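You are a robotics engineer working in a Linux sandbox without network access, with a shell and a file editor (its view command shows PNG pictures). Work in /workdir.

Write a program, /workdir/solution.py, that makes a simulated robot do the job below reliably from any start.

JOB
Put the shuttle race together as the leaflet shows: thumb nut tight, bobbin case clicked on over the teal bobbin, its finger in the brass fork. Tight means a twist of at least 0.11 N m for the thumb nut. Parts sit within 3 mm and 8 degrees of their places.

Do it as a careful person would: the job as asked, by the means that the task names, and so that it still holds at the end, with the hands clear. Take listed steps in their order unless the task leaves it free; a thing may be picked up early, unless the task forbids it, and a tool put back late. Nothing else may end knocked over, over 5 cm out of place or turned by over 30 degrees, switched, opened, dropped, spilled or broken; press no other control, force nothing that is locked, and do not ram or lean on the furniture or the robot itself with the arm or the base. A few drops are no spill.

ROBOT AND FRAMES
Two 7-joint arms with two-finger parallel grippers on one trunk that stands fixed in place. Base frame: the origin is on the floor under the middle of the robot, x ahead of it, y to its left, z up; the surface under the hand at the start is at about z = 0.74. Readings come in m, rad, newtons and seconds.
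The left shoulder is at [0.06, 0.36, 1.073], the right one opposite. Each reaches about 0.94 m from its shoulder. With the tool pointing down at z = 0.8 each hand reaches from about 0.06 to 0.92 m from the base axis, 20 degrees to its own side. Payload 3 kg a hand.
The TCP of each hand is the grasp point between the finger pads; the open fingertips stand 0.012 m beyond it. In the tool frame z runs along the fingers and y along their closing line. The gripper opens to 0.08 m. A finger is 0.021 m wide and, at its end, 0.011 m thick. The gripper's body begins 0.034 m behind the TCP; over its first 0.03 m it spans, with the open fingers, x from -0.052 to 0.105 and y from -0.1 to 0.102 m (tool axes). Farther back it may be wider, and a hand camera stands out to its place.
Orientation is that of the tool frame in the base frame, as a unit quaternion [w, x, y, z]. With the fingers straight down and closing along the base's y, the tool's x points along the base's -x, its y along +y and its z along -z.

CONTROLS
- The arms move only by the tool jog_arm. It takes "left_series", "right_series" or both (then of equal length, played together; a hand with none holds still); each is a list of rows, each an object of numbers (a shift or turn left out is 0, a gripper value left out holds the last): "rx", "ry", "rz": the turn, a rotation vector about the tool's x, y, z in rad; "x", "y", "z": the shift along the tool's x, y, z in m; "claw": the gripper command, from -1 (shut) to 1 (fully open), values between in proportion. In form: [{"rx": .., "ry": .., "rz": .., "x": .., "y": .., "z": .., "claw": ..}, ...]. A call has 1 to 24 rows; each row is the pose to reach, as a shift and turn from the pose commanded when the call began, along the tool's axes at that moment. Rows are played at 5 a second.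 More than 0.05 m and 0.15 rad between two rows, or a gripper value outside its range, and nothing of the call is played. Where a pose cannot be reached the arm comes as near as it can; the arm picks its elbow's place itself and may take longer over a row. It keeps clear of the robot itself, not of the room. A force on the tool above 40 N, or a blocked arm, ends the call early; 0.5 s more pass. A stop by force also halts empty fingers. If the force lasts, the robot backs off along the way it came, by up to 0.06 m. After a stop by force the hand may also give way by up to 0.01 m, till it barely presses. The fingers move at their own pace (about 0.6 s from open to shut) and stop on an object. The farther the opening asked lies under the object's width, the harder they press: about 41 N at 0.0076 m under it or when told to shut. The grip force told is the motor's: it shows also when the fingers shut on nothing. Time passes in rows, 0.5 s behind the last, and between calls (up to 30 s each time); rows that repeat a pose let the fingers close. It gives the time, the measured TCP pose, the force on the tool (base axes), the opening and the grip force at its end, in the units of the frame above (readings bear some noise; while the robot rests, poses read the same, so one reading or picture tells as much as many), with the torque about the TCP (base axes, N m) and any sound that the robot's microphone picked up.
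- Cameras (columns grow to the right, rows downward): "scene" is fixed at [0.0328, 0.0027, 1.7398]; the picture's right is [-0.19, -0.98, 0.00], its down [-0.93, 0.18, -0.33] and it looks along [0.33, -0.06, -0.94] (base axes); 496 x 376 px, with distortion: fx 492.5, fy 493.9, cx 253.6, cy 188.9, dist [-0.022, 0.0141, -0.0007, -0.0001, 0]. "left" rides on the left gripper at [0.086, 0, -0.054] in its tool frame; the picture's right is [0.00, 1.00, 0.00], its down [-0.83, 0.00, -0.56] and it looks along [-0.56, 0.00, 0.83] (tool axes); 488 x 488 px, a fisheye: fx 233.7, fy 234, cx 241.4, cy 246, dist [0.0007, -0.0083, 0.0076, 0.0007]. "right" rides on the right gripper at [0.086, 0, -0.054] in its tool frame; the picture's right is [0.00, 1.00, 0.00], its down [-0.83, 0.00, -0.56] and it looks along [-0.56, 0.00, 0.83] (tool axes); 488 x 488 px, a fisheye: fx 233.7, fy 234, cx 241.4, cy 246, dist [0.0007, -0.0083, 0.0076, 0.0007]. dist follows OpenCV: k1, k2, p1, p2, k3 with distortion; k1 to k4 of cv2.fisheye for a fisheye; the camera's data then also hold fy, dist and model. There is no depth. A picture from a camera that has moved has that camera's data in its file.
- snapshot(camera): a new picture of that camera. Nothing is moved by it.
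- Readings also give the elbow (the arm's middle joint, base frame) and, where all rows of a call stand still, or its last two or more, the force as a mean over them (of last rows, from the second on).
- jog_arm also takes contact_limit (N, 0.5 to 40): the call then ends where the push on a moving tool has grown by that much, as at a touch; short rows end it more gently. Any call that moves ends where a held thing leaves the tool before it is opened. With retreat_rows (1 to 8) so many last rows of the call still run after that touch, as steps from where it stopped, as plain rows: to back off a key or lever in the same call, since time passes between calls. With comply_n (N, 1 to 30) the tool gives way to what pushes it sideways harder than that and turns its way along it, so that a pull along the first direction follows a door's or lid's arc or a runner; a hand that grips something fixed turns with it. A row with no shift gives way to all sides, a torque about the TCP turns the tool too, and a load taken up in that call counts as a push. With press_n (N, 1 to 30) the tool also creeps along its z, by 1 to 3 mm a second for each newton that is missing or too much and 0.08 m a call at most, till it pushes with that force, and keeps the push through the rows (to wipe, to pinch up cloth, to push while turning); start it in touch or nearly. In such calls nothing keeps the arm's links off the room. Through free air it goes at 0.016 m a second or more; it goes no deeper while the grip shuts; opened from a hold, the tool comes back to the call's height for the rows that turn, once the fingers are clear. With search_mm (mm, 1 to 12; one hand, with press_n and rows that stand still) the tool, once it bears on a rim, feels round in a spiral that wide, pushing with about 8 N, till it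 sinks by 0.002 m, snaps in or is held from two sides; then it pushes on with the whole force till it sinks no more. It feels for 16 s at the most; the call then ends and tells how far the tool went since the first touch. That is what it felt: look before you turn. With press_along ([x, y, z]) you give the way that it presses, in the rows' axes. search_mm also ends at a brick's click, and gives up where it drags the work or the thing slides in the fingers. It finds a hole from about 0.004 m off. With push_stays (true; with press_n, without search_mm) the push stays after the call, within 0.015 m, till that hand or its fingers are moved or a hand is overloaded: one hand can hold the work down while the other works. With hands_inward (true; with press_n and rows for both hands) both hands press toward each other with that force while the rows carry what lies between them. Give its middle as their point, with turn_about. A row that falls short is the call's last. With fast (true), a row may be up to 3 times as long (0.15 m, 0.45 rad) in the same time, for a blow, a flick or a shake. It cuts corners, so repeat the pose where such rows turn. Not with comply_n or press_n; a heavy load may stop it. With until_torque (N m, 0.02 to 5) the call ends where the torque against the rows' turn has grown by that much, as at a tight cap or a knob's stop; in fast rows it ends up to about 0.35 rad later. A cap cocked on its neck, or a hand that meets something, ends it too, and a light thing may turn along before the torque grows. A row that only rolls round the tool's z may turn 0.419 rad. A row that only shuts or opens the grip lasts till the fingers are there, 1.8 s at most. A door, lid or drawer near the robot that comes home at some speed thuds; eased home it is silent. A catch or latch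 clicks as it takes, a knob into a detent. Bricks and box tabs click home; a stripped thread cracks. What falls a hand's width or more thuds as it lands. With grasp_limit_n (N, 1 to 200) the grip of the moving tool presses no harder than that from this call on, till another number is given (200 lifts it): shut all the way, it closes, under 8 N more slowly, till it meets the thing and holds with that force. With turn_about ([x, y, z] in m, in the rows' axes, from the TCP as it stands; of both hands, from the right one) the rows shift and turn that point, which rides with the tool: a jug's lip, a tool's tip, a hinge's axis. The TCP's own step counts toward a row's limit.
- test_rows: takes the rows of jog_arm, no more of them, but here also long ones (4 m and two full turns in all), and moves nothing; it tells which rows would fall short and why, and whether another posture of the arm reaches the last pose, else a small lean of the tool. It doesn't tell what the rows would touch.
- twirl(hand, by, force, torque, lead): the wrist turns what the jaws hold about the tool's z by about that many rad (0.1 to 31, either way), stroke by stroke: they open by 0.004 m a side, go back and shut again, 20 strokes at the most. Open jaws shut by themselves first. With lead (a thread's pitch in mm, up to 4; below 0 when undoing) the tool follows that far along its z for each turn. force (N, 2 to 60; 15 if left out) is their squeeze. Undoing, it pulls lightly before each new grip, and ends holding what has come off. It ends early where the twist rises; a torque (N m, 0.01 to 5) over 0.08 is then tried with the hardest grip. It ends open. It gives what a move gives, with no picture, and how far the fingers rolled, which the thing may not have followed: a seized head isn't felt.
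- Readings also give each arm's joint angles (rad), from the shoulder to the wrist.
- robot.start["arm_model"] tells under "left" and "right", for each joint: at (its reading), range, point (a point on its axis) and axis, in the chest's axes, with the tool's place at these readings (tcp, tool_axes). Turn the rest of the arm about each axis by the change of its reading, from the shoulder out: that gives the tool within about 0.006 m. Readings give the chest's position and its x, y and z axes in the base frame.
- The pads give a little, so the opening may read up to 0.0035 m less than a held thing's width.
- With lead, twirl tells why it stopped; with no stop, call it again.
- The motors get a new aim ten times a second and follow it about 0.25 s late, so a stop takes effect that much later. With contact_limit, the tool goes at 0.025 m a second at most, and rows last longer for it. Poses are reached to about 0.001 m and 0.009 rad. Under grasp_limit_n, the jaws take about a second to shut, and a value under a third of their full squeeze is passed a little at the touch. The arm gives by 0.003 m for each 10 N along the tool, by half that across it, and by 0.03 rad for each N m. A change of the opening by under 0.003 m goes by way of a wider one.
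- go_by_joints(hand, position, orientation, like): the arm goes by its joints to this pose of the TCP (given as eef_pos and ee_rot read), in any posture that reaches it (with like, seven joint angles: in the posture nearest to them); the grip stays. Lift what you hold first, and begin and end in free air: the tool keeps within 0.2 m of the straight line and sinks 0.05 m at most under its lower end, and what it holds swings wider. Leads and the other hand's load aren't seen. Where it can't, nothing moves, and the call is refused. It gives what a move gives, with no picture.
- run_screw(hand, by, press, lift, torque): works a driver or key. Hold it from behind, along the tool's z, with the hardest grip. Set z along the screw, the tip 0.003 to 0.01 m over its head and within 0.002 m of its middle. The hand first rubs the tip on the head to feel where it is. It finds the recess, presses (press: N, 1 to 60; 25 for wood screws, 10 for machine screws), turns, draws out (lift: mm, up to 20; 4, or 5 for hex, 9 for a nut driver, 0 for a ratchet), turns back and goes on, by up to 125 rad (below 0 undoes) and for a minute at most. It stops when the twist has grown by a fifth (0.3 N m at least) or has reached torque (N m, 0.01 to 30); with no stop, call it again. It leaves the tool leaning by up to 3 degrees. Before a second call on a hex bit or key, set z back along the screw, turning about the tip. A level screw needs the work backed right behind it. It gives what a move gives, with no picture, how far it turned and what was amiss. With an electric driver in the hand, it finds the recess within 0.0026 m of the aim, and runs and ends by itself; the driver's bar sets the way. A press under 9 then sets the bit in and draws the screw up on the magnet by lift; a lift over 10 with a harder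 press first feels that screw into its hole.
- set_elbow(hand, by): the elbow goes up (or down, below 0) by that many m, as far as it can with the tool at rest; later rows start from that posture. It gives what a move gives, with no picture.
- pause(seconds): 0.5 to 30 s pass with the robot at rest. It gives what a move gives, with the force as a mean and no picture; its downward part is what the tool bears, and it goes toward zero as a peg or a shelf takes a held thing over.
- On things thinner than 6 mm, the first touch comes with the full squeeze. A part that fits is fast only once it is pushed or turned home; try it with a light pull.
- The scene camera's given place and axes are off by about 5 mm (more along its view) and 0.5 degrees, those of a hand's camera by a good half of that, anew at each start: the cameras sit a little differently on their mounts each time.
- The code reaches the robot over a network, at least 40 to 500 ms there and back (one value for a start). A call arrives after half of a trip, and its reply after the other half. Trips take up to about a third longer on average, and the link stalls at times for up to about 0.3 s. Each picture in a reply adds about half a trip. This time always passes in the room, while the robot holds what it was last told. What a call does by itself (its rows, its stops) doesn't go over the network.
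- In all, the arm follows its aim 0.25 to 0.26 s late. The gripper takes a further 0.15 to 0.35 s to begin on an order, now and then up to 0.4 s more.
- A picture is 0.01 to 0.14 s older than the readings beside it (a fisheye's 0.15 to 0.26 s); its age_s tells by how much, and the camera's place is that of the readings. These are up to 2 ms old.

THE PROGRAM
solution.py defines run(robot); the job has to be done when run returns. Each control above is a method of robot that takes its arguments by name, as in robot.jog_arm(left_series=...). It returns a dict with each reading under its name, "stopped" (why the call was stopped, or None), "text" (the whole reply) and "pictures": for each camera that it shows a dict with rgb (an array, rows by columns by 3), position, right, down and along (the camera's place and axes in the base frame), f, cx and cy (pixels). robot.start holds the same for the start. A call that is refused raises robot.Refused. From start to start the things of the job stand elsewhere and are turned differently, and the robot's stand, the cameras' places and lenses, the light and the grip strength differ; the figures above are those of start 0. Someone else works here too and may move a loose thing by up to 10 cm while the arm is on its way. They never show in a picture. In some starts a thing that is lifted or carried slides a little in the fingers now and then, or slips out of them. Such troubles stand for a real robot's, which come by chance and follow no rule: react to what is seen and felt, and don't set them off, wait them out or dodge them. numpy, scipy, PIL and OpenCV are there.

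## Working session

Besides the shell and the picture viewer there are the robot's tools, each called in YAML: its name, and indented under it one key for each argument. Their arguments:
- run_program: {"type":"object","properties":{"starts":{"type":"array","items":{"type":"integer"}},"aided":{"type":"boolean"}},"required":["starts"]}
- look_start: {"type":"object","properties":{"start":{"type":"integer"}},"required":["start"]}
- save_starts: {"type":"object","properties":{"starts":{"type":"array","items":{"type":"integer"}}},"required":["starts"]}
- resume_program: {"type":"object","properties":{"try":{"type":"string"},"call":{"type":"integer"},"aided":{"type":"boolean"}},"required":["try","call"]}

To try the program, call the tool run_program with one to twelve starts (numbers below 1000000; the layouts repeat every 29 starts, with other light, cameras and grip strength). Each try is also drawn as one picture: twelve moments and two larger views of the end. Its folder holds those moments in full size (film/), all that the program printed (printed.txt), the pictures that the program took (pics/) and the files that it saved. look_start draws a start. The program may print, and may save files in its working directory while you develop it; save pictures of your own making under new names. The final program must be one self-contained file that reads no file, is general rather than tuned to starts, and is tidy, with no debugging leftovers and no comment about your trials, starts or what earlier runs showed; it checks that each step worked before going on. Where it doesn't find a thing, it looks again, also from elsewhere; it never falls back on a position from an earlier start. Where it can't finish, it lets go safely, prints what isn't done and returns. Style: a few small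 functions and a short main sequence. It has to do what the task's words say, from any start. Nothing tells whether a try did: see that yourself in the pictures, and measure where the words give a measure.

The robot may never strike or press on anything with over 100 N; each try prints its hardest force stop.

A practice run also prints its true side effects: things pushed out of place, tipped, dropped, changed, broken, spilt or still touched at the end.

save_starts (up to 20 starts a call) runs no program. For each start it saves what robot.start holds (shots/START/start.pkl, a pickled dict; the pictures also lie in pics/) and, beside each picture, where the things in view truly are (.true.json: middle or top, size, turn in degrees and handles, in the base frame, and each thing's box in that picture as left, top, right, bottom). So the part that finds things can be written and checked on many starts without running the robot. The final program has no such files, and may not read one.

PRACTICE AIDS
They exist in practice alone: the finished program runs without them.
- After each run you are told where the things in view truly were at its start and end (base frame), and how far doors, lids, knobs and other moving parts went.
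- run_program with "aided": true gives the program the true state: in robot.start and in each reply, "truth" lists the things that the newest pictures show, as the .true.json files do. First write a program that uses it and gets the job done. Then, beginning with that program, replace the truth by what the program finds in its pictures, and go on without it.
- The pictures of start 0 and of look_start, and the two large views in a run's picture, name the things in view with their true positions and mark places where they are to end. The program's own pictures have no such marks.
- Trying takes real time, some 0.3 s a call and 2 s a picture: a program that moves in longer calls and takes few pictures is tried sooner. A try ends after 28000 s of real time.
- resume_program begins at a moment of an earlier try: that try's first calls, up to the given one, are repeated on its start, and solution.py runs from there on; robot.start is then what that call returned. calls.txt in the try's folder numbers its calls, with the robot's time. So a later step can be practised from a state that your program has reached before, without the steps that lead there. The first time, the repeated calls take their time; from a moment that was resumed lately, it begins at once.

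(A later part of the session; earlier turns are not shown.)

```bash
cd /workdir && ls runs | tail -5 && wc -l dev/c*.py && cat runs/028_start60/log.txt | head -300
```

```text
024_start41
025_start2
026_start3
027_start7
028_start60
  189 dev/c1_shapes.py
  111 dev/c2_vision.py
  156 dev/c3_search.py
  130 dev/c4_hand.py
  131 dev/c5_look.py
  357 dev/c6_steps.py
    8 dev/col.py
   98 dev/collect.py
 1180 total
[8 c31 48s] tray 0.41 [-1.6  1.9 -0.2 -0.5  0.2  0. ]
[9 c34 83s] race 0.7 [ 0.4  2.  -3.7  0.3  0.2  0. ]
[10 c37 89s] race 0.6 [-0.8  1.9 -3.8  0.2  0.3  0. ]
[11 c40 96s] race 0.7 [-1.1 -0.6 -3.6  0.3  0.2  0. ]
[12 c43 102s] mount [-1.45  2.46 -2.8 ] [-1.6   2.06 -2.99 -0.19  0.06  0.01] 0.64 [-0.1  0.5 -0.   0.3  0.1  0. ]
[13 c46 108s]    follow tray 0.66 [ 1.01 -1.8   0.24] [-0.5  0.1 -0.2 -0.2  0.2  0. ]
[13 c46 108s]    follow race 0.55 [0.03 0.06 0.13] [-0.2  0.5 -0.   0.4  0.1  0. ]
[13 c50 116s] touch True 1.06
[13 c50 116s] tray 0.67 [-0.1  0.2  0.8 -0.2  0.1  0. ]
[13 c50 116s] stock ('hook', array([ 0.7, -0.5])) ('bobbin', array([-132.2, -228.3])) ('ring', array([-1.,  2.])) ('nut', array([1.2, 3.8])) ('case', array([133.9, 234.3]))
[15 c57 148s] inspect hook [(0.56, 0), (0.26, 157)] [0.7 0.7 1.1 0.5 0.  0. ]
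[15 c57 148s] located hook [0.7 0.7 1.1 0.7 0.  0. ]
[15 c57 148s] grip hook [ 0.   6.1 18.5  0. ] 17.4 cost 0.26 0.5 roll -52.66
[16 c61 157s]    follow race 0.4 [-0.15  0.07  0.04] [-0.   0.4  1.1  0.5  0.1  0. ]
[16 c61 157s] hover hook 0.56 [ 0.1  -0.08  0.27 -0.1  -0.13  0.73]
[16 c64 165s] gripped hook short 0.34 width 16.7 17.4 13.8
[17 c69 175s]    follow race 0.48 [ 0.17 -0.06 -0.15] [-0.2  0.5  1.   0.3  0.1  0. ]
[17 c69 175s] in hand hook 0.44 [-0.46 -0.36  0.41 -0.09  0.87  1.48] 16.7 [ 0.5 -0.3  1.4  1.7  0.8  0. ]
[17 c72 182s] insert hook [0 0] above 0.29 base [-0.2  -0.1  22.19  0.17  0.19  0.13] tips 28.57 ('true', array([ 0.7, -0.2, 22. , -2. ]), 0)
[18 c76 187s]    follow race 0.49 [ 0.24 -0.14 -0.07] [-0.4  0.7  1.   0.3  0.1  0. ]
[18 c76 187s] check hook 0.43 [-0.08 -0.26  0.33 -0.51 -0.01  0.53] ('true', array([ 0.7, -0.2, 22. , -2. ]), 0)
[19 c79 193s]    follow tray 0.66 [-0.01  0.07 -0.1 ] [-0.1  0.3  0.8 -0.3  0.1  0. ]
[20 c82 197s] inspect bobbin [(0.24, 0)] [-133.8 -234.5    1.1   -0.     0.     0. ]
[20 c82 197s] inspect bobbin [(0.24, 0), (0.18, 83), (0.14, 98), (0.12, 90)] [-133.8 -234.5    1.1   -0.     0.     0. ]
[22 c89 209s]    follow tray 0.65 [ 0.28  0.15 -0.03] [ 0.2  0.5  0.7 -0.3  0.1  0. ]
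[23 c92 213s] inspect bobbin [(0.26, 0)] [-133.4 -234.3    1.1   -0.     0.     0. ]
[23 c92 213s] inspect bobbin [(0.26, 0), (0.22, 96), (0.2, 91), (0.13, 91)] [-133.4 -234.3    1.1   -0.     0.     0. ]
[32 c126 272s]    follow tray 0.58 [-0.16 -0.11 -0.01] [ 0.   0.3  0.7 -0.3  0.1  0. ]
[33 c129 277s]    follow tray 0.59 [0.02 0.01 0.03] [ 0.   0.4  0.7 -0.3  0.2  0. ]
[33 c129 277s] inspect bobbin [(0.23, 0)] [-131.1 -229.2    1.1   -0.     0.     0. ]
[33 c129 277s] inspect bobbin [(0.25, 98), (0.24, 89), (0.23, 0), (0.12, 94)] [-130.6 -232.9    7.2   -0.    98.4    0. ]
[34 c133 285s]    follow tray 0.58 [-0.81  0.07 -0.15] [-0.8  0.4  0.7 -0.4  0.2  0. ]
[35 c137 291s]    follow tray 0.52 [ 0.36 -0.17  0.12] [-0.4  0.2  0.7 -0.3  0.1  0. ]
[35 c137 291s] inspect bobbin [(0.67, 0)] [ 0.3  0.2  1.1 -0.   0.   0. ]
[35 c137 291s] located bobbin [ 0.3  0.2  1.1 -0.   0.   0. ]
[35 c137 291s] grip bobbin [ 3.94  0.69 18.5  10.  ] 20.2 cost 20.56 0 roll -13.18
[36 c141 298s]    follow tray 0.53 [-0.04  0.32 -0.01] [-0.5  0.6  0.7 -0.3  0.1  0. ]
[36 c141 298s] hover bobbin 0.66 [ 0.6  -0.18 -0.11 -0.14 -0.03  0.  ]
[36 c144 306s] gripped bobbin short 0.14 width 19.1 20.2 11.1
[37 c149 313s]    follow race 0.47 [-0.67  0.22 -0.15] [0.2 0.3 1.  0.1 0.1 0. ]
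[37 c149 313s] in hand bobbin 0.63 [ 0.79  0.06  0.28 -0.13  0.52  0.01] 19.1 [ 0.4  0.1  1.  -0.   0.5  0. ]
[37 c152 321s] insert bobbin [0 0] above -0.28 base [   0.54   -0.68   29.53   -0.24    0.55 -159.72] tips 36.02 ('true', array([  1.3,  -0.6,  29. , -43. ]), 1)
[38 c156 326s]    follow race 0.46 [ 0.32 -0.08 -0.06] [-0.1  0.5  1.   0.   0.2  0. ]
[38 c156 326s] check bobbin 0.69 [-0.31  0.03  0.53  1.    0.91  0.05] ('true', array([  0.3,  -0.9,  24. , -43. ]), 0)
[39 c159 332s]    follow race 0.53 [-0.36  0.83  0.68] [-0.  -0.4  1.   0.7  0.2  0. ]
[40 c162 337s]    follow race 0.53 [-0.15 -0.06 -0.37] [ 0.1 -0.4  0.9  0.3  0.1  0. ]
[40 c162 337s] inspect ring [(0.67, 0), (0.63, 180), (0.59, 0), (0.52, 179)] [0.3 0.2 1.  0.2 0.  0. ]
[40 c162 337s] located ring [0.3 0.2 1.  0.2 0.  0. ]
[40 c162 337s] grip ring [  0.   24.8  17.2 -90. ] 13.8 cost 1.3 0.07 roll 133.54
[41 c166 350s] hover ring 0.62 [-0.11 -0.11 -0.04 -0.02  0.02 -0.03]
[41 c169 357s] gripped ring short 0.27 width 13.4 13.8 15.3
[42 c173 364s]    follow tray 0.65 [-0.29 -0.53 -0.04] [-0.8  0.   0.6 -0.3  0.1  0. ]
[42 c173 364s]    follow race 0.45 [ 0.48 -1.34 -0.24] [0.1 1.  0.9 0.1 0.1 0. ]
[42 c173 364s] in hand ring 0.71 [-0.18 -0.56  0.57  0.13  0.09  0.12] 13.4 [ 0.6 -0.   1.9 -0.2  0.3  0. ]
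[42 c176 374s] insert ring [0 0] above 1.1 base [-0.26  0.09 28.4   0.11  0.    0.09] tips 33.29 ('true', array([ 0.3, -0.9, 28. , -0. ]), 0)
[43 c180 379s]    follow tray 0.68 [-0.2   0.08  0.02] [-1.   0.1  0.6 -0.3  0.1  0. ]
[43 c180 379s]    follow race 0.38 [ 0.21 -0.4  -0.06] [0.1 1.4 1.  0.  0.2 0. ]
[43 c180 379s] check ring 0.68 [-0.14 -0.03  0.97  0.05 -0.07  0.15] ('true', array([ 0.3, -0.9, 28. , -0. ]), 0)
[44 c184 387s]    follow race 0.0 [ 0.  0. -0.] [0.1 1.4 1.  0.  0.2 0. ]
[45 c188 393s]    follow race 0.45 [0.51 1.36 0.01] [-0.9  0.3  1.   0.1  0.2  0. ]
[45 c188 393s] inspect nut [(0.53, 0), (0.29, 173)] [-0.  -0.3  1.1 -0.   0.   0. ]
[45 c188 393s] located nut [-0.  -0.3  1.1 -0.   0.   0. ]
[45 c188 393s] grip nut [ 0.   0.  15.5 50. ] 19.4 cost 0.02 0 roll 4.72
[46 c192 401s]    follow race 0.42 [-0.83  0.07  0.77] [-0.1 -0.   1.   0.8  0.2  0. ]
[46 c192 401s] hover nut 0.45 [-0.07 -0.35  0.18  0.29 -0.13  0.  ]
[46 c195 409s] gripped nut short 0.24 width 19.1 19.4 13.8
[47 c199 415s]    follow tray 0.67 [ 0.31 -0.53 -0.01] [-0.6 -0.4  0.6 -0.3  0.1  0. ]
[47 c199 415s]    follow race 0.37 [-0.58 -1.03 -0.55] [0.8 0.8 1.  0.3 0.2 0. ]
[47 c199 415s] in hand nut 0.58 [-0.51 -0.62  0.77 -1.67  1.22  0.01] 19.1 [-0.7 -0.7  1.9 -0.   2.3  0. ]
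[47 c202 421s] insert nut [0 0] above 5.52 base [  36.55   -0.6    43.52   -0.04    0.   -159.85] tips 46.42 ('true', array([  35.8,   -1.9,   43. , -131. ]), 1)
[48 c205 424s]    follow tray 0.65 [-0.09  0.18 -0.03] [-0.7 -0.2  0.6 -0.4  0.1  0. ]
[48 c205 424s]    follow race 0.41 [ 0.12 -0.05 -0.17] [0.7 0.9 1.1 0.1 0.2 0. ]
[48 c205 424s] in hand nut 0.51 [ 0.01 -0.12  0.16  2.05 -0.05  0.06] 19.1 [-0.  -0.4  2.3 -0.   1.8  1. ]
[48 c208 430s] insert nut [0 0] above 5.65 base [  37.03   -0.91   43.65    0.28    0.02 -160.16] tips 46.36 ('true', array([  37.1,   -2.5,   43. , -131. ]), 1)
[49 c211 433s]    follow tray 0.66 [-0.17  0.34  0.01] [-0.9  0.1  0.6 -0.4  0.2  0. ]
[49 c211 433s]    follow race 0.44 [0.31 0.01 0.17] [0.4 1.  1.1 0.3 0.3 0. ]
[49 c211 433s] in hand nut 0.61 [-0.21 -0.36  0.42 -2.52  0.55  0.01] 19.1 [-0.5 -1.   1.9 -0.   2.8  1. ]
[49 c214 439s] insert nut [0.9 0. ] above 6.03 base [  37.69   -0.81   44.03    0.1     0.07 -160.24] tips 46.39 ('true', array([  37.1,   -2.5,   43. , -131. ]), 1)
[50 c217 442s]    follow tray 0.67 [ 0.6  -0.55  0.02] [-0.3 -0.5  0.6 -0.3  0.2  0. ]
[50 c217 442s]    follow race 0.38 [-0.41 -0.04 -0.07] [0.8 0.9 1.2 0.2 0.3 0. ]
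[50 c217 442s] in hand nut 0.61 [ 0.08 -0.13  0.01 -1.    0.47  0.01] 18.7 [-0.3 -0.8  2.1 -0.   1.4  1. ]
[50 c220 449s] insert nut [-0.45  0.78] above 5.44 base [  37.13    1.03   43.44   -0.17   -0.1  -160.16] tips 45.81 ('true', array([  36.4,   -0.6,   43. , -129. ]), 0)
[51 c223 452s]    follow tray 0.67 [ 0.08 -0.05  0.01] [-0.2 -0.5  0.6 -0.3  0.2  0. ]
[51 c223 452s]    follow race 0.41 [-0.06  0.04 -0.12] [0.8 0.8 1.2 0.1 0.3 0. ]
[51 c223 452s] in hand nut 0.63 [-0.15 -0.26 -0.16 -1.4   1.45  0.01] 18.7 [-0.6 -0.6  1.7 -0.   2.2  0. ]
[51 c226 458s] insert nut [-0.45 -0.78] above 5.49 base [  36.54   -0.38   43.49    0.31    0.17 -160.14] tips 46.05 ('true', array([  36.1,   -2.8,   43. , -129. ]), 1)
[52 c229 461s]    follow tray 0.69 [ 0.05 -0.05  0.01] [-0.2 -0.6  0.6 -0.3  0.2  0. ]
[52 c229 461s]    follow race 0.41 [ 0.19  0.07 -0.  ] [0.6 0.8 1.3 0.1 0.4 0. ]
[52 c229 461s] in hand nut 0.59 [-0.34 -0.18  0.29 -0.22  0.05 -0.  ] 18.7 [-0.4 -1.3  2.6 -0.   0.7  1. ]
[52 c232 468s] insert nut [0.45 0.78] above 4.99 base [  36.98    1.11   42.99   -0.46    0.12 -160.16] tips 45.27 ('true', array([  36.4,   -0.6,   42. , -129. ]), 2)
[53 c235 471s]    follow tray 0.68 [-0.24  0.19  0.01] [-0.4 -0.4  0.6 -0.3  0.3  0. ]
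[53 c235 471s]    follow race 0.44 [0.25 0.12 0.04] [0.3 0.8 1.3 0.1 0.4 0. ]
[53 c235 471s] in hand nut 0.59 [-0.23 -0.03 -0.04 -0.08  0.14 -0.  ] 18.7 [-0.8 -1.2  2.3 -0.   0.5  2. ]
[53 c238 477s] insert nut [-0.9  0. ] above 5.69 base [  36.28    0.01   43.69   -0.32    0.23 -160.2 ] tips 46.0 ('true', array([  35.8,   -1.9,   43. , -129. ]), 2)
[54 c241 480s]    follow tray 0.69 [0.35 0.1  0.  ] [-0.1 -0.3  0.6 -0.3  0.3  0. ]
[54 c241 480s]    follow race 0.42 [ 0.06 -0.3   0.02] [0.4 1.1 1.4 0.1 0.4 0. ]
[54 c241 480s] in hand nut 0.6 [-0.08  0.08  0.02  0.12  0.04  0.01] 18.7 [-0.7 -0.3  2.2 -0.   0.4  2. ]
[54 c244 486s] insert nut [ 0.45 -0.78] above 5.63 base [  37.08   -0.21   43.63   -0.09    0.01 -159.7 ] tips 45.93 ('true', array([  37.1,   -2.5,   43. , -128. ]), 2)
[54 c244 486s] PRINT Trying again: the nut does not go in.
[56 c254 504s] inspect nut [(0.59, 0), (0.38, 168)] [0.1 0.2 1.1 0.  0.  0. ]
[56 c254 504s] located nut [0.1 0.2 1.1 0.  0.  0. ]
[56 c254 504s] grip nut [  0.    0.   15.5 -10. ] 19.4 cost 0.02 0 roll -3.9
[57 c258 510s] hover nut 0.53 [-0.72 -0.11  0.18  0.    0.07  0.  ]
[57 c261 518s] gripped nut short 0.45 width 18.9 19.4 13.3
[58 c266 526s]    follow race 0.39 [-0.16  0.89  0.17] [0.2 0.2 1.4 0.3 0.4 0. ]
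[58 c266 526s] in hand nut 0.6 [-0.77  0.01  0.66  0.38  2.23  0.  ] 18.9 [-0.5  0.3  1.7  0.   2.5  0. ]
[58 c270 535s] insert nut [0 0] above 0.49 base [  37.85    0.49   38.49    0.15   -0.12 -160.04] tips 41.82 ('true', array([ 37.3,  -0.2,  39. , 173. ]), 0)
[58 c277 552s] stroke 240.39 False 18.9 20.3 [-0.03, -0.06, 0.04] [ 0.28  0.53 23.81]
[58 c282 564s] stroke 240.21 False 18.9 20.6 [-0.02, -0.07, -0.02] [ 0.4   1.1  23.71]
[58 c287 576s] stroke 240.11 False 18.9 20.5 [0.0, -0.04, -0.03] [ 0.24  0.94 23.71]
[58 c292 587s] stroke 240.13 False 18.7 20.3 [0.0, 0.0, 0.0] [ 0.34  0.65 23.01]
[58 c297 598s] stroke 240.0 False 18.6 20.8 [0.02, 0.03, 0.0] [ 0.56  0.62 22.51]
[58 c302 610s] stroke 240.18 False 18.8 20.6 [0.03, 0.01, -0.01] [ 0.82  0.49 21.31]
[58 c307 622s] stroke 240.26 False 18.7 20.6 [-0.02, 0.01, -0.01] [ 0.65  0.64 20.71]
[58 c312 634s] stroke 240.18 False 18.4 20.0 [-0.02, 0.02, -0.01] [ 0.9   0.84 20.81]
[58 c317 645s] stroke 239.91 False 18.5 20.1 [0.04, -0.01, -0.01] [ 0.71  0.76 20.11]
[58 c322 656s] stroke 70.12 True 18.6 19.9 [-0.08, 0.0, 0.07] [ 0.77  0.89 19.91]
[58 c327 663s] stroke 12.8 True 19.0 20.8 [0.0, 0.03, 0.09] [-0.04  0.49 19.22]
[58 c331 670s] stroke 14.09 True 18.8 19.9 [-0.06, -0.03, 0.15] [-1.12  0.53 19.52]
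[62 c346 696s] inspect case [(0.21, 0), (0.13, 0), (0.12, 166), (0.11, 174)] [214.5  99.3   1.1 -88.6   0.    0. ]
[62 c346 696s] inspect case [(0.26, 80), (0.23, 92), (0.22, 75), (0.22, 77), (0.21, 0)] [187.4  99.3  15.5 -88.2  80.1   0. ]
[64 c354 717s]    follow tray 0.92 [-0.26 -0.02  0.18] [-0.3 -0.3  0.6 -0.1  0.3  0. ]
[64 c354 717s] inspect case [(0.18, 0), (0.14, 175), (0.13, 175), (0.11, 0), (0.11, 174)] [214.5 123.4   1.1 -86.7   0.    0. ]
[64 c354 717s] inspect case [(0.26, 89), (0.22, 82), (0.18, 0), (0.17, 90), (0.17, 82)] [228.8 122.3  16.1  92.3  89.1   0. ]
[66 c362 737s] inspect case [(0.19, 0), (0.18, 178), (0.18, 0), (0.17, 175), (0.17, 169)] [225.3 333.8   1.1   2.7   0.    0. ]
[66 c362 737s] inspect case [(0.25, 86), (0.23, 92), (0.21, 100), (0.21, 93), (0.21, 96)] [222.2 301.5  16.   92.2  86.2   0. ]
[75 c395 798s]    follow race 0.46 [ 1.32 -0.26  0.65] [ 0.1  0.9  1.4 -0.   0.4  0. ]
[76 c398 802s]    follow tray 0.65 [-0.51  0.08 -0.25] [-0.8 -0.2  0.6 -0.4  0.3  0. ]
[76 c398 802s]    follow race 0.43 [-0.12 -0.07 -0.35] [ 0.2  0.9  1.4 -0.4  0.4  0. ]
[76 c398 802s] inspect case [(0.14, 11), (0.14, 0), (0.12, 0), (0.1, 153), (0.09, 19)] [-37.4 348.2  33.7  84.6  11.2   0. ]
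[76 c398 802s] inspect case [(0.14, 11), (0.14, 0), (0.12, 0), (0.11, 68), (0.1, 153)] [-37.4 348.2  33.7  84.6  11.2   0. ]
[77 c401 814s]    follow tray 0.58 [ 0.69  0.52 -0.09] [-0.1  0.3  0.5 -0.5  0.3  0. ]
[78 c404 818s]    follow tray 0.58 [ 0.28 -0.06  0.12] [ 0.1  0.3  0.6 -0.3  0.2  0. ]
[78 c404 818s] inspect case [(0.47, 0), (0.31, 178)] [ 0.5  0.2  1.1 -0.4  0.   0. ]
[78 c404 818s] located case [ 0.5  0.2  1.1 -0.4  0.   0. ]
[78 c404 818s] grip case [   0.     0.    23.5 -130. ] 24.6 cost 3.71 0.0 roll 42.82
[79 c408 826s] hover case 0.51 [ 0.24  0.03  0.08 -0.05  0.13 -0.12]
[79 c411 833s] gripped case short 0.63 width 23.6 24.6 13.3
[80 c416 841s]    follow tray 0.65 [-1.71 -0.17 -0.02] [-1.6  0.1  0.6 -0.4  0.2  0. ]
[80 c416 841s]    follow race 0.46 [ 0.04 -0.07  0.03] [ 0.2  1.   1.4 -0.3  0.5  0. ]
[80 c416 841s] in hand case 0.57 [ 0.29  0.2   0.51  0.05 -0.28 -0.74] 23.6 [-0.4 -0.1  1.9  0.   0.5  0. ]
[80 c419 850s] insert case [0 0] above -0.63 base [-0.04  0.07 27.35  0.03 -0.21 -0.03] tips 39.17 ('true', array([ 0.3, -0.4, 27. , -0. ]), 0)
[81 c423 855s]    follow tray 0.65 [ 0.7  -0.58  0.  ] [-0.9 -0.5  0.6 -0.3  0.2  0. ]
[81 c423 855s]    follow race 0.38 [-0.76  0.68  0.04] [ 0.7  0.1  1.5 -0.3  0.5  0. ]
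[81 c423 855s] check case 0.54 [-0.04 -0.08  1.77  0.55  0.1  -1.2 ] ('true', array([ 0.3, -0.4, 25. , -0. ]), 0)
[81 c427 866s]   heard snap
[81 c427 866s] press 8 -1.26 snap ('true', array([ 0.3, -0.4, 24. , -0. ]), 0)
[81 c428 867s] PRINT The shuttle race is together.
```

```bash
cd /workdir && cat dev/c1_shapes.py dev/c2_vision.py
```

```text
"""Puts the shuttle race together: hook, bobbin, ring, thumb nut, bobbin case.

Lengths are in mm and angles in degrees. A pose is a 4 x 4 matrix.
"""
from contextlib import suppress
from functools import lru_cache
from itertools import product

import cv2
import numpy as np
from numpy.linalg import inv, norm
from scipy import ndimage
from scipy.optimize import linprog
from scipy.spatial.transform import Rotation

TABLE = 740.0


# ---------------------------------------------------------------- poses

def pose(x=0, y=0, z=0, rx=0, ry=0, rz=0):
    """The pose with this shift and rotation vector."""
    T = np.eye(4)
    T[:3, :3] = Rotation.from_rotvec([rx, ry, rz], degrees=True).as_matrix()
    T[:3, 3] = x, y, z
    return T


def numbers(T):
    """The shift and rotation vector of a pose."""
    return np.r_[T[:3, 3], Rotation.from_matrix(T[:3, :3]).as_rotvec(degrees=True)]


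def apply(T, points):
    return points @ T[:3, :3].T + T[:3, 3]


def heading(T):
    return np.degrees(np.arctan2(T[1, 0], T[0, 0]))


def lean(T):
    return np.degrees(np.arccos(np.clip(T[2, 2], -1, 1)))


def apart(A, B):
    return norm((A - B)[:2, 3])


def wrap(angle):
    return (angle + 180) % 360 - 180


DOWN = pose(ry=180)


# ---------------------------------------------------------------- shapes

def box(x0, x1, y0, y1, z0, z1):
    return ('box', x0, x1, y0, y1, z0, z1)


def tube(outer, z0, z1, inner=0, arc=(0, 360), x=0, y=0):
    return ('tube', x, y, inner, outer, *np.radians(arc), z0, z1)


# Each part stands on z = 0 and is turned as in the finished race: stud towards +x, fork towards +y.
SHAPES = {
    'race': (box(-58, 58, -36, 36, 2.6, 14.4), tube(27, 14.4, 21.7), tube(27, 21.7, 27, 21.5),
             tube(21.5, 21.7, 27, 14.7, (186, 354)), box(-42.5, -25, -6.5, 6.5, 14.4, 27),
             box(25, 42.5, -6.5, 6.5, 14.4, 27), tube(2.45, 27, 34.3, x=-37), tube(2.45, 27, 41.8, x=37)),
    'hook': (tube(13.9, 0, 1.2), tube(21, 0, 4.7, 13.1, (3, 177)), tube(14.83, 4.7, 14.3, 13.1, (18, 162)),
             tube(2.6, 1.2, 16.4)),
    'bobbin': (tube(10.25, 0, 0.6, 3), tube(9.7, 0.6, 10.4, 3), tube(10.25, 10.4, 11, 3)),
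    'ring': (tube(26.9, 0, 4.2, 16.5), tube(6.9, 0, 4.2, 3, x=37), tube(6.9, 0, 4.2, 3, x=-37),
             box(24, 33, -4.9, 4.9, 0, 4.2), box(-33, -24, -4.9, 4.9, 0, 4.2),
             box(2.9, 6.9, 18.2, 23.9, 4.2, 12.15), box(-6.9, -2.9, 18.2, 23.9, 4.2, 12.15)),
    'nut': (tube(8.5, 0, 1.7, 2.75), tube(6.7, 1.7, 6, 2.75), tube(9.6, 6, 15.4, 2.75)),
    'case': (tube(12.3, 0, 14, 10.8), tube(12.3, 14, 16.5), box(-1.5, 1.5, 11, 23.8, 13.4, 16.3),
             box(-9.5, 9.5, -2.8, 2.8, 16.5, 18.4)),
    'tray': (box(-95, 95, -115, 115, 0, 6), box(-95, -89, -115, 115, 6, 11), box(89, 95, -115, 115, 6, 11),
             box(-89, 89, -115, -109, 6, 11), box(-89, 89, 109, 115, 6, 11), tube(22, 6, 15, x=44, y=48)),
}
# Where each part sits in the race, in the leaflet's order.
SEATS = {'hook': pose(z=21.9), 'bobbin': pose(z=23.3), 'ring': pose(z=27.3), 'nut': pose(x=37, z=32.3),
         'case': pose(z=23.4)}
ROUND = ('bobbin', 'nut')


def seated(name):
    """A part's shape at its seat in the race."""
    x, _, z = SEATS[name][:3, 3]
    return tuple((kind, a + x, b + x * (kind == 'box'), *size, z0 + z, z1 + z)
                 for kind, a, b, *size, z0, z1 in SHAPES[name])


def inside(shape, points):
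    x, y, z = np.moveaxis(points, -1, 0)
    hit = np.zeros(x.shape, bool)
    for kind, *size, z0, z1 in shape:
        if kind == 'box':
            here = (x > size[0]) & (x < size[1]) & (y > size[2]) & (y < size[3])
        else:
            cx, cy, inner, outer, a0, a1 = size
            r = np.hypot(x - cx, y - cy)
            here = (r >= inner) & (r < outer)
            if a1 - a0 < 6:
                here &= (np.arctan2(y - cy, x - cx) - a0) % (2 * np.pi) < a1 - a0
        hit |= here & (z >= z0) & (z < z1)
    return hit


@lru_cache(None)
def lattice(shape):
    """Points that fill a shape."""
    points = np.mgrid[-96:96:1.5, -117:117:1.5, 0.5:48:1.5].reshape(3, -1).T
    return points[inside(shape, points)]


def lying(name, tip, spin=0, centred=True):
    """The pose of a part that is turned about its axis, tipped over by so much, and rests on z = 0."""
    T = pose(rx=tip) @ pose(rz=spin)
    points = apply(T, creases(SHAPES[name])[:, :3])
    return pose(*-points.mean(0)[:2] * centred, -points[:, 2].min()) @ T


def dotted(lines):
    """Points about 1 mm apart on polylines, as rows of position and tangent."""
    rows = [np.zeros((0, 6))]
    for line in lines:
        for a, b in zip(np.array(line, float), np.array(line[1:], float)):
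            n = max(1, round(norm(b - a)))
            along = (np.arange(n)[:, None] + 0.5) / n
            rows.append(np.c_[a + (b - a) * along, np.tile((b - a) / norm(b - a), (n, 1))])
    return np.vstack(rows)


def filled_around(shape, edge):
    """How many of twelve points round each edge point lie in the shape."""
    u = np.cross(edge[:, 3:], [0, 0, 1])
    u[norm(u, axis=1) < 0.5] = 1, 0, 0
    v = np.cross(edge[:, 3:], u)
    return sum(inside(shape, edge[:, :3] + 0.25 * (np.cos(a) * u + np.sin(a) * v))
               for a in np.radians(np.arange(15, 360, 30)))


@lru_cache(None)
def creases(shape):
    lines = []
    for kind, *size, z0, z1 in shape:
        if kind == 'box':
            corners = [(size[i], size[j]) for i, j in ((0, 2), (1, 2), (1, 3), (0, 3))]
            outlines = [corners + corners[:1]]
        else:
            cx, cy, inner, outer, a0, a1 = size
            outlines = [[(cx + r * np.cos(a), cy + r * np.sin(a)) for a in np.linspace(a0, a1, int(r * (a1 - a0)) + 6)]
                        for r in (inner, outer) if r]
            corners = [arc[end] for end in (0, -1) for arc in outlines] if a1 - a0 < 6 else []
            outlines += [corners[:2], corners[2:]]
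        lines += [[(*p, z) for p in outline] for outline in outlines for z in (z0, z1)]
        lines += [[(*p, z0), (*p, z1)] for p in corners]
    edge = dotted(lines)
    return edge[np.isin(filled_around(shape, edge), (2, 3, 4, 8, 9, 10))]


def contours(shape, eye):
    """The lines along which the round sides turn away from the eye."""
    lines = []
    for _, cx, cy, _, outer, a0, a1, z0, z1 in (solid for solid in shape if solid[0] == 'tube'):
        far = np.hypot(eye[0] - cx, eye[1] - cy)
        for side in (-1, 1) if far > outer + 15 else ():
            a = np.arctan2(eye[1] - cy, eye[0] - cx) + side * np.arccos(outer / far)
            if (a - a0) % (2 * np.pi) < a1 - a0:
                lines.append([(cx + outer * np.cos(a), cy + outer * np.sin(a), z) for z in (z0, z1)])
    edge = dotted(lines)
    return edge[filled_around(shape, edge) < 8]


def visible_edges(shape, T, eye, others=()):
    """The edges of a shape at pose T that are hidden neither by itself nor by the other (shape, pose) pairs."""
    eye = apply(inv(T), eye)
    edge = np.vstack([creases(shape), contours(shape, eye)])
    sight = eye - edge[:, :3]
    sight /= norm(sight, axis=1)[:, None]
    rays = edge[:, None, :3] + sight[:, None] * np.r_[0.3:6:0.5, 6:45:1.2][:, None] + [0, 0, 0.01]
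    hidden = inside(shape, rays).any(1)
    for other, where in others:
        hidden |= inside(other, apply(inv(where) @ T, rays[:, 1:])).any(1)
    return edge[~hidden]


# ---------------------------------------------------------------- pictures

FINGERS_ROW = 292    # the hand's own fingers fill its picture from this row on
# How much greener and redder than the table each thing is, and the tolerance.
TINTS = {'table': (0, 0, 1), 'tray': (-0.5, 2.5, 2.1), 'nut': (6.6, 8.4, 4), 'ring': (-2.8, -3.7, 2),
         **dict.fromkeys(('race', 'hook', 'bobbin', 'case'), (-1.9, -0.15, 0.9))}


def sample(image, pixels):
    return cv2.remap(image, pixels.astype(np.float32), None, cv2.INTER_CUBIC)


class View:
    """A hand camera's picture. Its hand's mount corrects the camera's given place."""

    def __init__(self, picture, hand):
        self.picture, self.hand = picture, hand
        self.given = np.eye(4)
        self.given[:3] = np.c_[picture['right'], picture['down'], picture['along'], apply(hand.at, CAMERA)]
        bright, red, blue = cv2.split(cv2.cvtColor(picture['rgb'].astype(np.float32), cv2.COLOR_RGB2YCrCb))
        self.light = cv2.merge([cv2.GaussianBlur(channel, (0, 0), blur) * gain / np.median(bright)
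                                for channel, blur, gain in ((bright, 0.5, 1), (red, 0.8, 4), (blue, 0.8, 4))])
        red, green, blue = cv2.split(np.log(cv2.GaussianBlur(picture['rgb'].astype(np.float32), (0, 0), 1) + 3))
        self.tint = cv2.merge([(green - (red + blue) / 2) / 0.05, (red - blue) / 0.16])
        self.fresh = np.ones(bright.shape, np.float32)

    @property
    def eye(self):
        return (self.given @ self.hand.mount)[:3, 3]

    def pixels(self, points, change=np.eye(4)):
        x, y, z = np.moveaxis(apply(inv(self.given @ self.hand.mount @ change), points), -1, 0)
        r, lens = np.hypot(x, y) + 1e-9, self.picture
        angle = np.arctan2(r, z)
        scale = angle * np.polyval([*lens['dist'][3::-1], 1], angle ** 2) / r
        return np.stack([lens['f'] * x * scale + lens['cx'], lens['fy'] * y * scale + lens['cy']], -1)

    def shows(self, pixels, lowest=400):
        middle = (np.array(self.light.shape[1::-1]) - 1) / 2
        return (norm(pixels - middle, axis=-1) < middle.min() - 8) & (pixels[..., 1] < lowest)

    def sharpness(self, points):
        """How well the picture shows these points of a level surface."""
        sight = points - self.eye
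        return 9e4 * (sight[..., 2] / (sight ** 2).sum(-1)) ** 2 * self.shows(self.pixels(points), FINGERS_ROW)

    def ignore(self, shape, T, others):
        """Leaves the edges of a known thing out of all later searches in this picture."""
        for pixel in self.pixels(apply(T, visible_edges(shape, T, self.eye, others)[:, :3])):
            cv2.circle(self.fresh, np.round(pixel).astype(int).tolist(), 1, 0, -1)

    def coloured(self, name):
        """Where the picture has the colour of this thing."""
        *tint, tolerance = TINTS[name]
        return (norm(self.tint - self.hand.table_tint - tint, axis=-1) < tolerance).astype(np.float32)

    def nearest_edge(self, pixels, normals, reach):
        """How far along each normal the nearest edge of the picture lies, and how distinct it is (0 to 1)."""
        t = np.arange(-reach - 1, reach + 1.01, 0.25)
        line = pixels[:, None] + t[:, None] * normals[:, None]
        half = 0.5 * normals[:, None, ::-1] * [1, -1]
        profile = (sample(self.light, line + half) + sample(self.light, line - half)) / 2
        slope, t = norm(profile[:, 4:] - profile[:, :-4], axis=-1), t[3:-3]
        before, here, after = slope[:, :-2], slope[:, 1:-1], slope[:, 2:]
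        peaks = (here > before) & (here >= after)
        best = np.arange(len(pixels)), (peaks * here / (here + 0.15) * np.exp(-(t / reach) ** 2)).argmax(1)
        between = (before - after)[best] / np.minimum((before - 2 * here + after)[best], -1e-6)
        return t[best[1]] + np.clip(between, -1, 1) / 8, peaks[best] / (1 + (0.05 / (here[best] + 1e-6)) ** 2)


def edge_equations(view, edge, T, reach, with_mount):
    """Per edge point: its change with the six numbers of the pose (and the mount), its error and its weight."""
    points = apply(T, edge[:, :3])
    pixels = view.pixels(points)
    tangent = view.pixels(apply(T, edge[:, :3] + edge[:, 3:])) - pixels
    length = norm(tangent, axis=1) + 1e-9
    normals = tangent[:, ::-1] * [1, -1] / length[:, None]
    error, weight = view.nearest_edge(pixels, normals, reach)
    nudges = [pose(*nudge) for nudge in np.eye(6) * 0.01]
    moved = [view.pixels(apply(T @ nudge, edge[:, :3])) for nudge in nudges]
    moved += [view.pixels(points, nudge) if with_mount else pixels for nudge in nudges]
    share = view.shows(pixels) * sample(view.fresh, pixels[None])[0].clip(0, 1) * length / length.max()
    return ((np.array(moved) - pixels) * normals).sum(-1).T / 0.01, error, weight * share, share


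def fit(views, shape, T, give, others=(), reaches=(7, 6, 5, 4, 3, 2, 1.5, 1.5), with_mount=False):
    """Draws a shape's edges onto those of the pictures, from pose T on, which may give by so much in each of its
    six numbers. Returns the pose and the share of the edges that the pictures bear out."""
    stiffness = 1 / np.r_[give, 3, 3, 3, 0.5, 0.5, 0.5] ** 2
    first, hand = T, views[0].hand
    for step, reach in enumerate(reaches):
        if step % 4 == 0:
            edges = [visible_edges(shape, T, view.eye, others) for view in views]
        rows = [edge_equations(view, edge, T, reach, with_mount) for view, edge in zip(views, edges) if len(edge)]
        if not rows:
            return T, 0
        change, error, weight, share = (np.concatenate(column) for column in zip(*rows))
        support = (weight * np.exp(-(error / 0.7) ** 2)).sum() / max(share.sum(), 20)
        weight = weight / (1 + (error / (0.3 * reach)) ** 2)
        so_far = np.r_[numbers(inv(first) @ T), numbers(hand.mount) * with_mount]
        delta = np.linalg.solve(change.T @ (change * weight[:, None]) + np.diag(stiffness),
                                change.T @ (weight * error) - stiffness * so_far)
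        T = T @ pose(*delta[:6])
        hand.mount = hand.mount @ pose(*delta[6:])
    return T, support


def best_fit(views, shape, starts, give, others=()):
    return max((fit(views, shape, T, give, others) for T in starts), key=lambda result: result[1])
```

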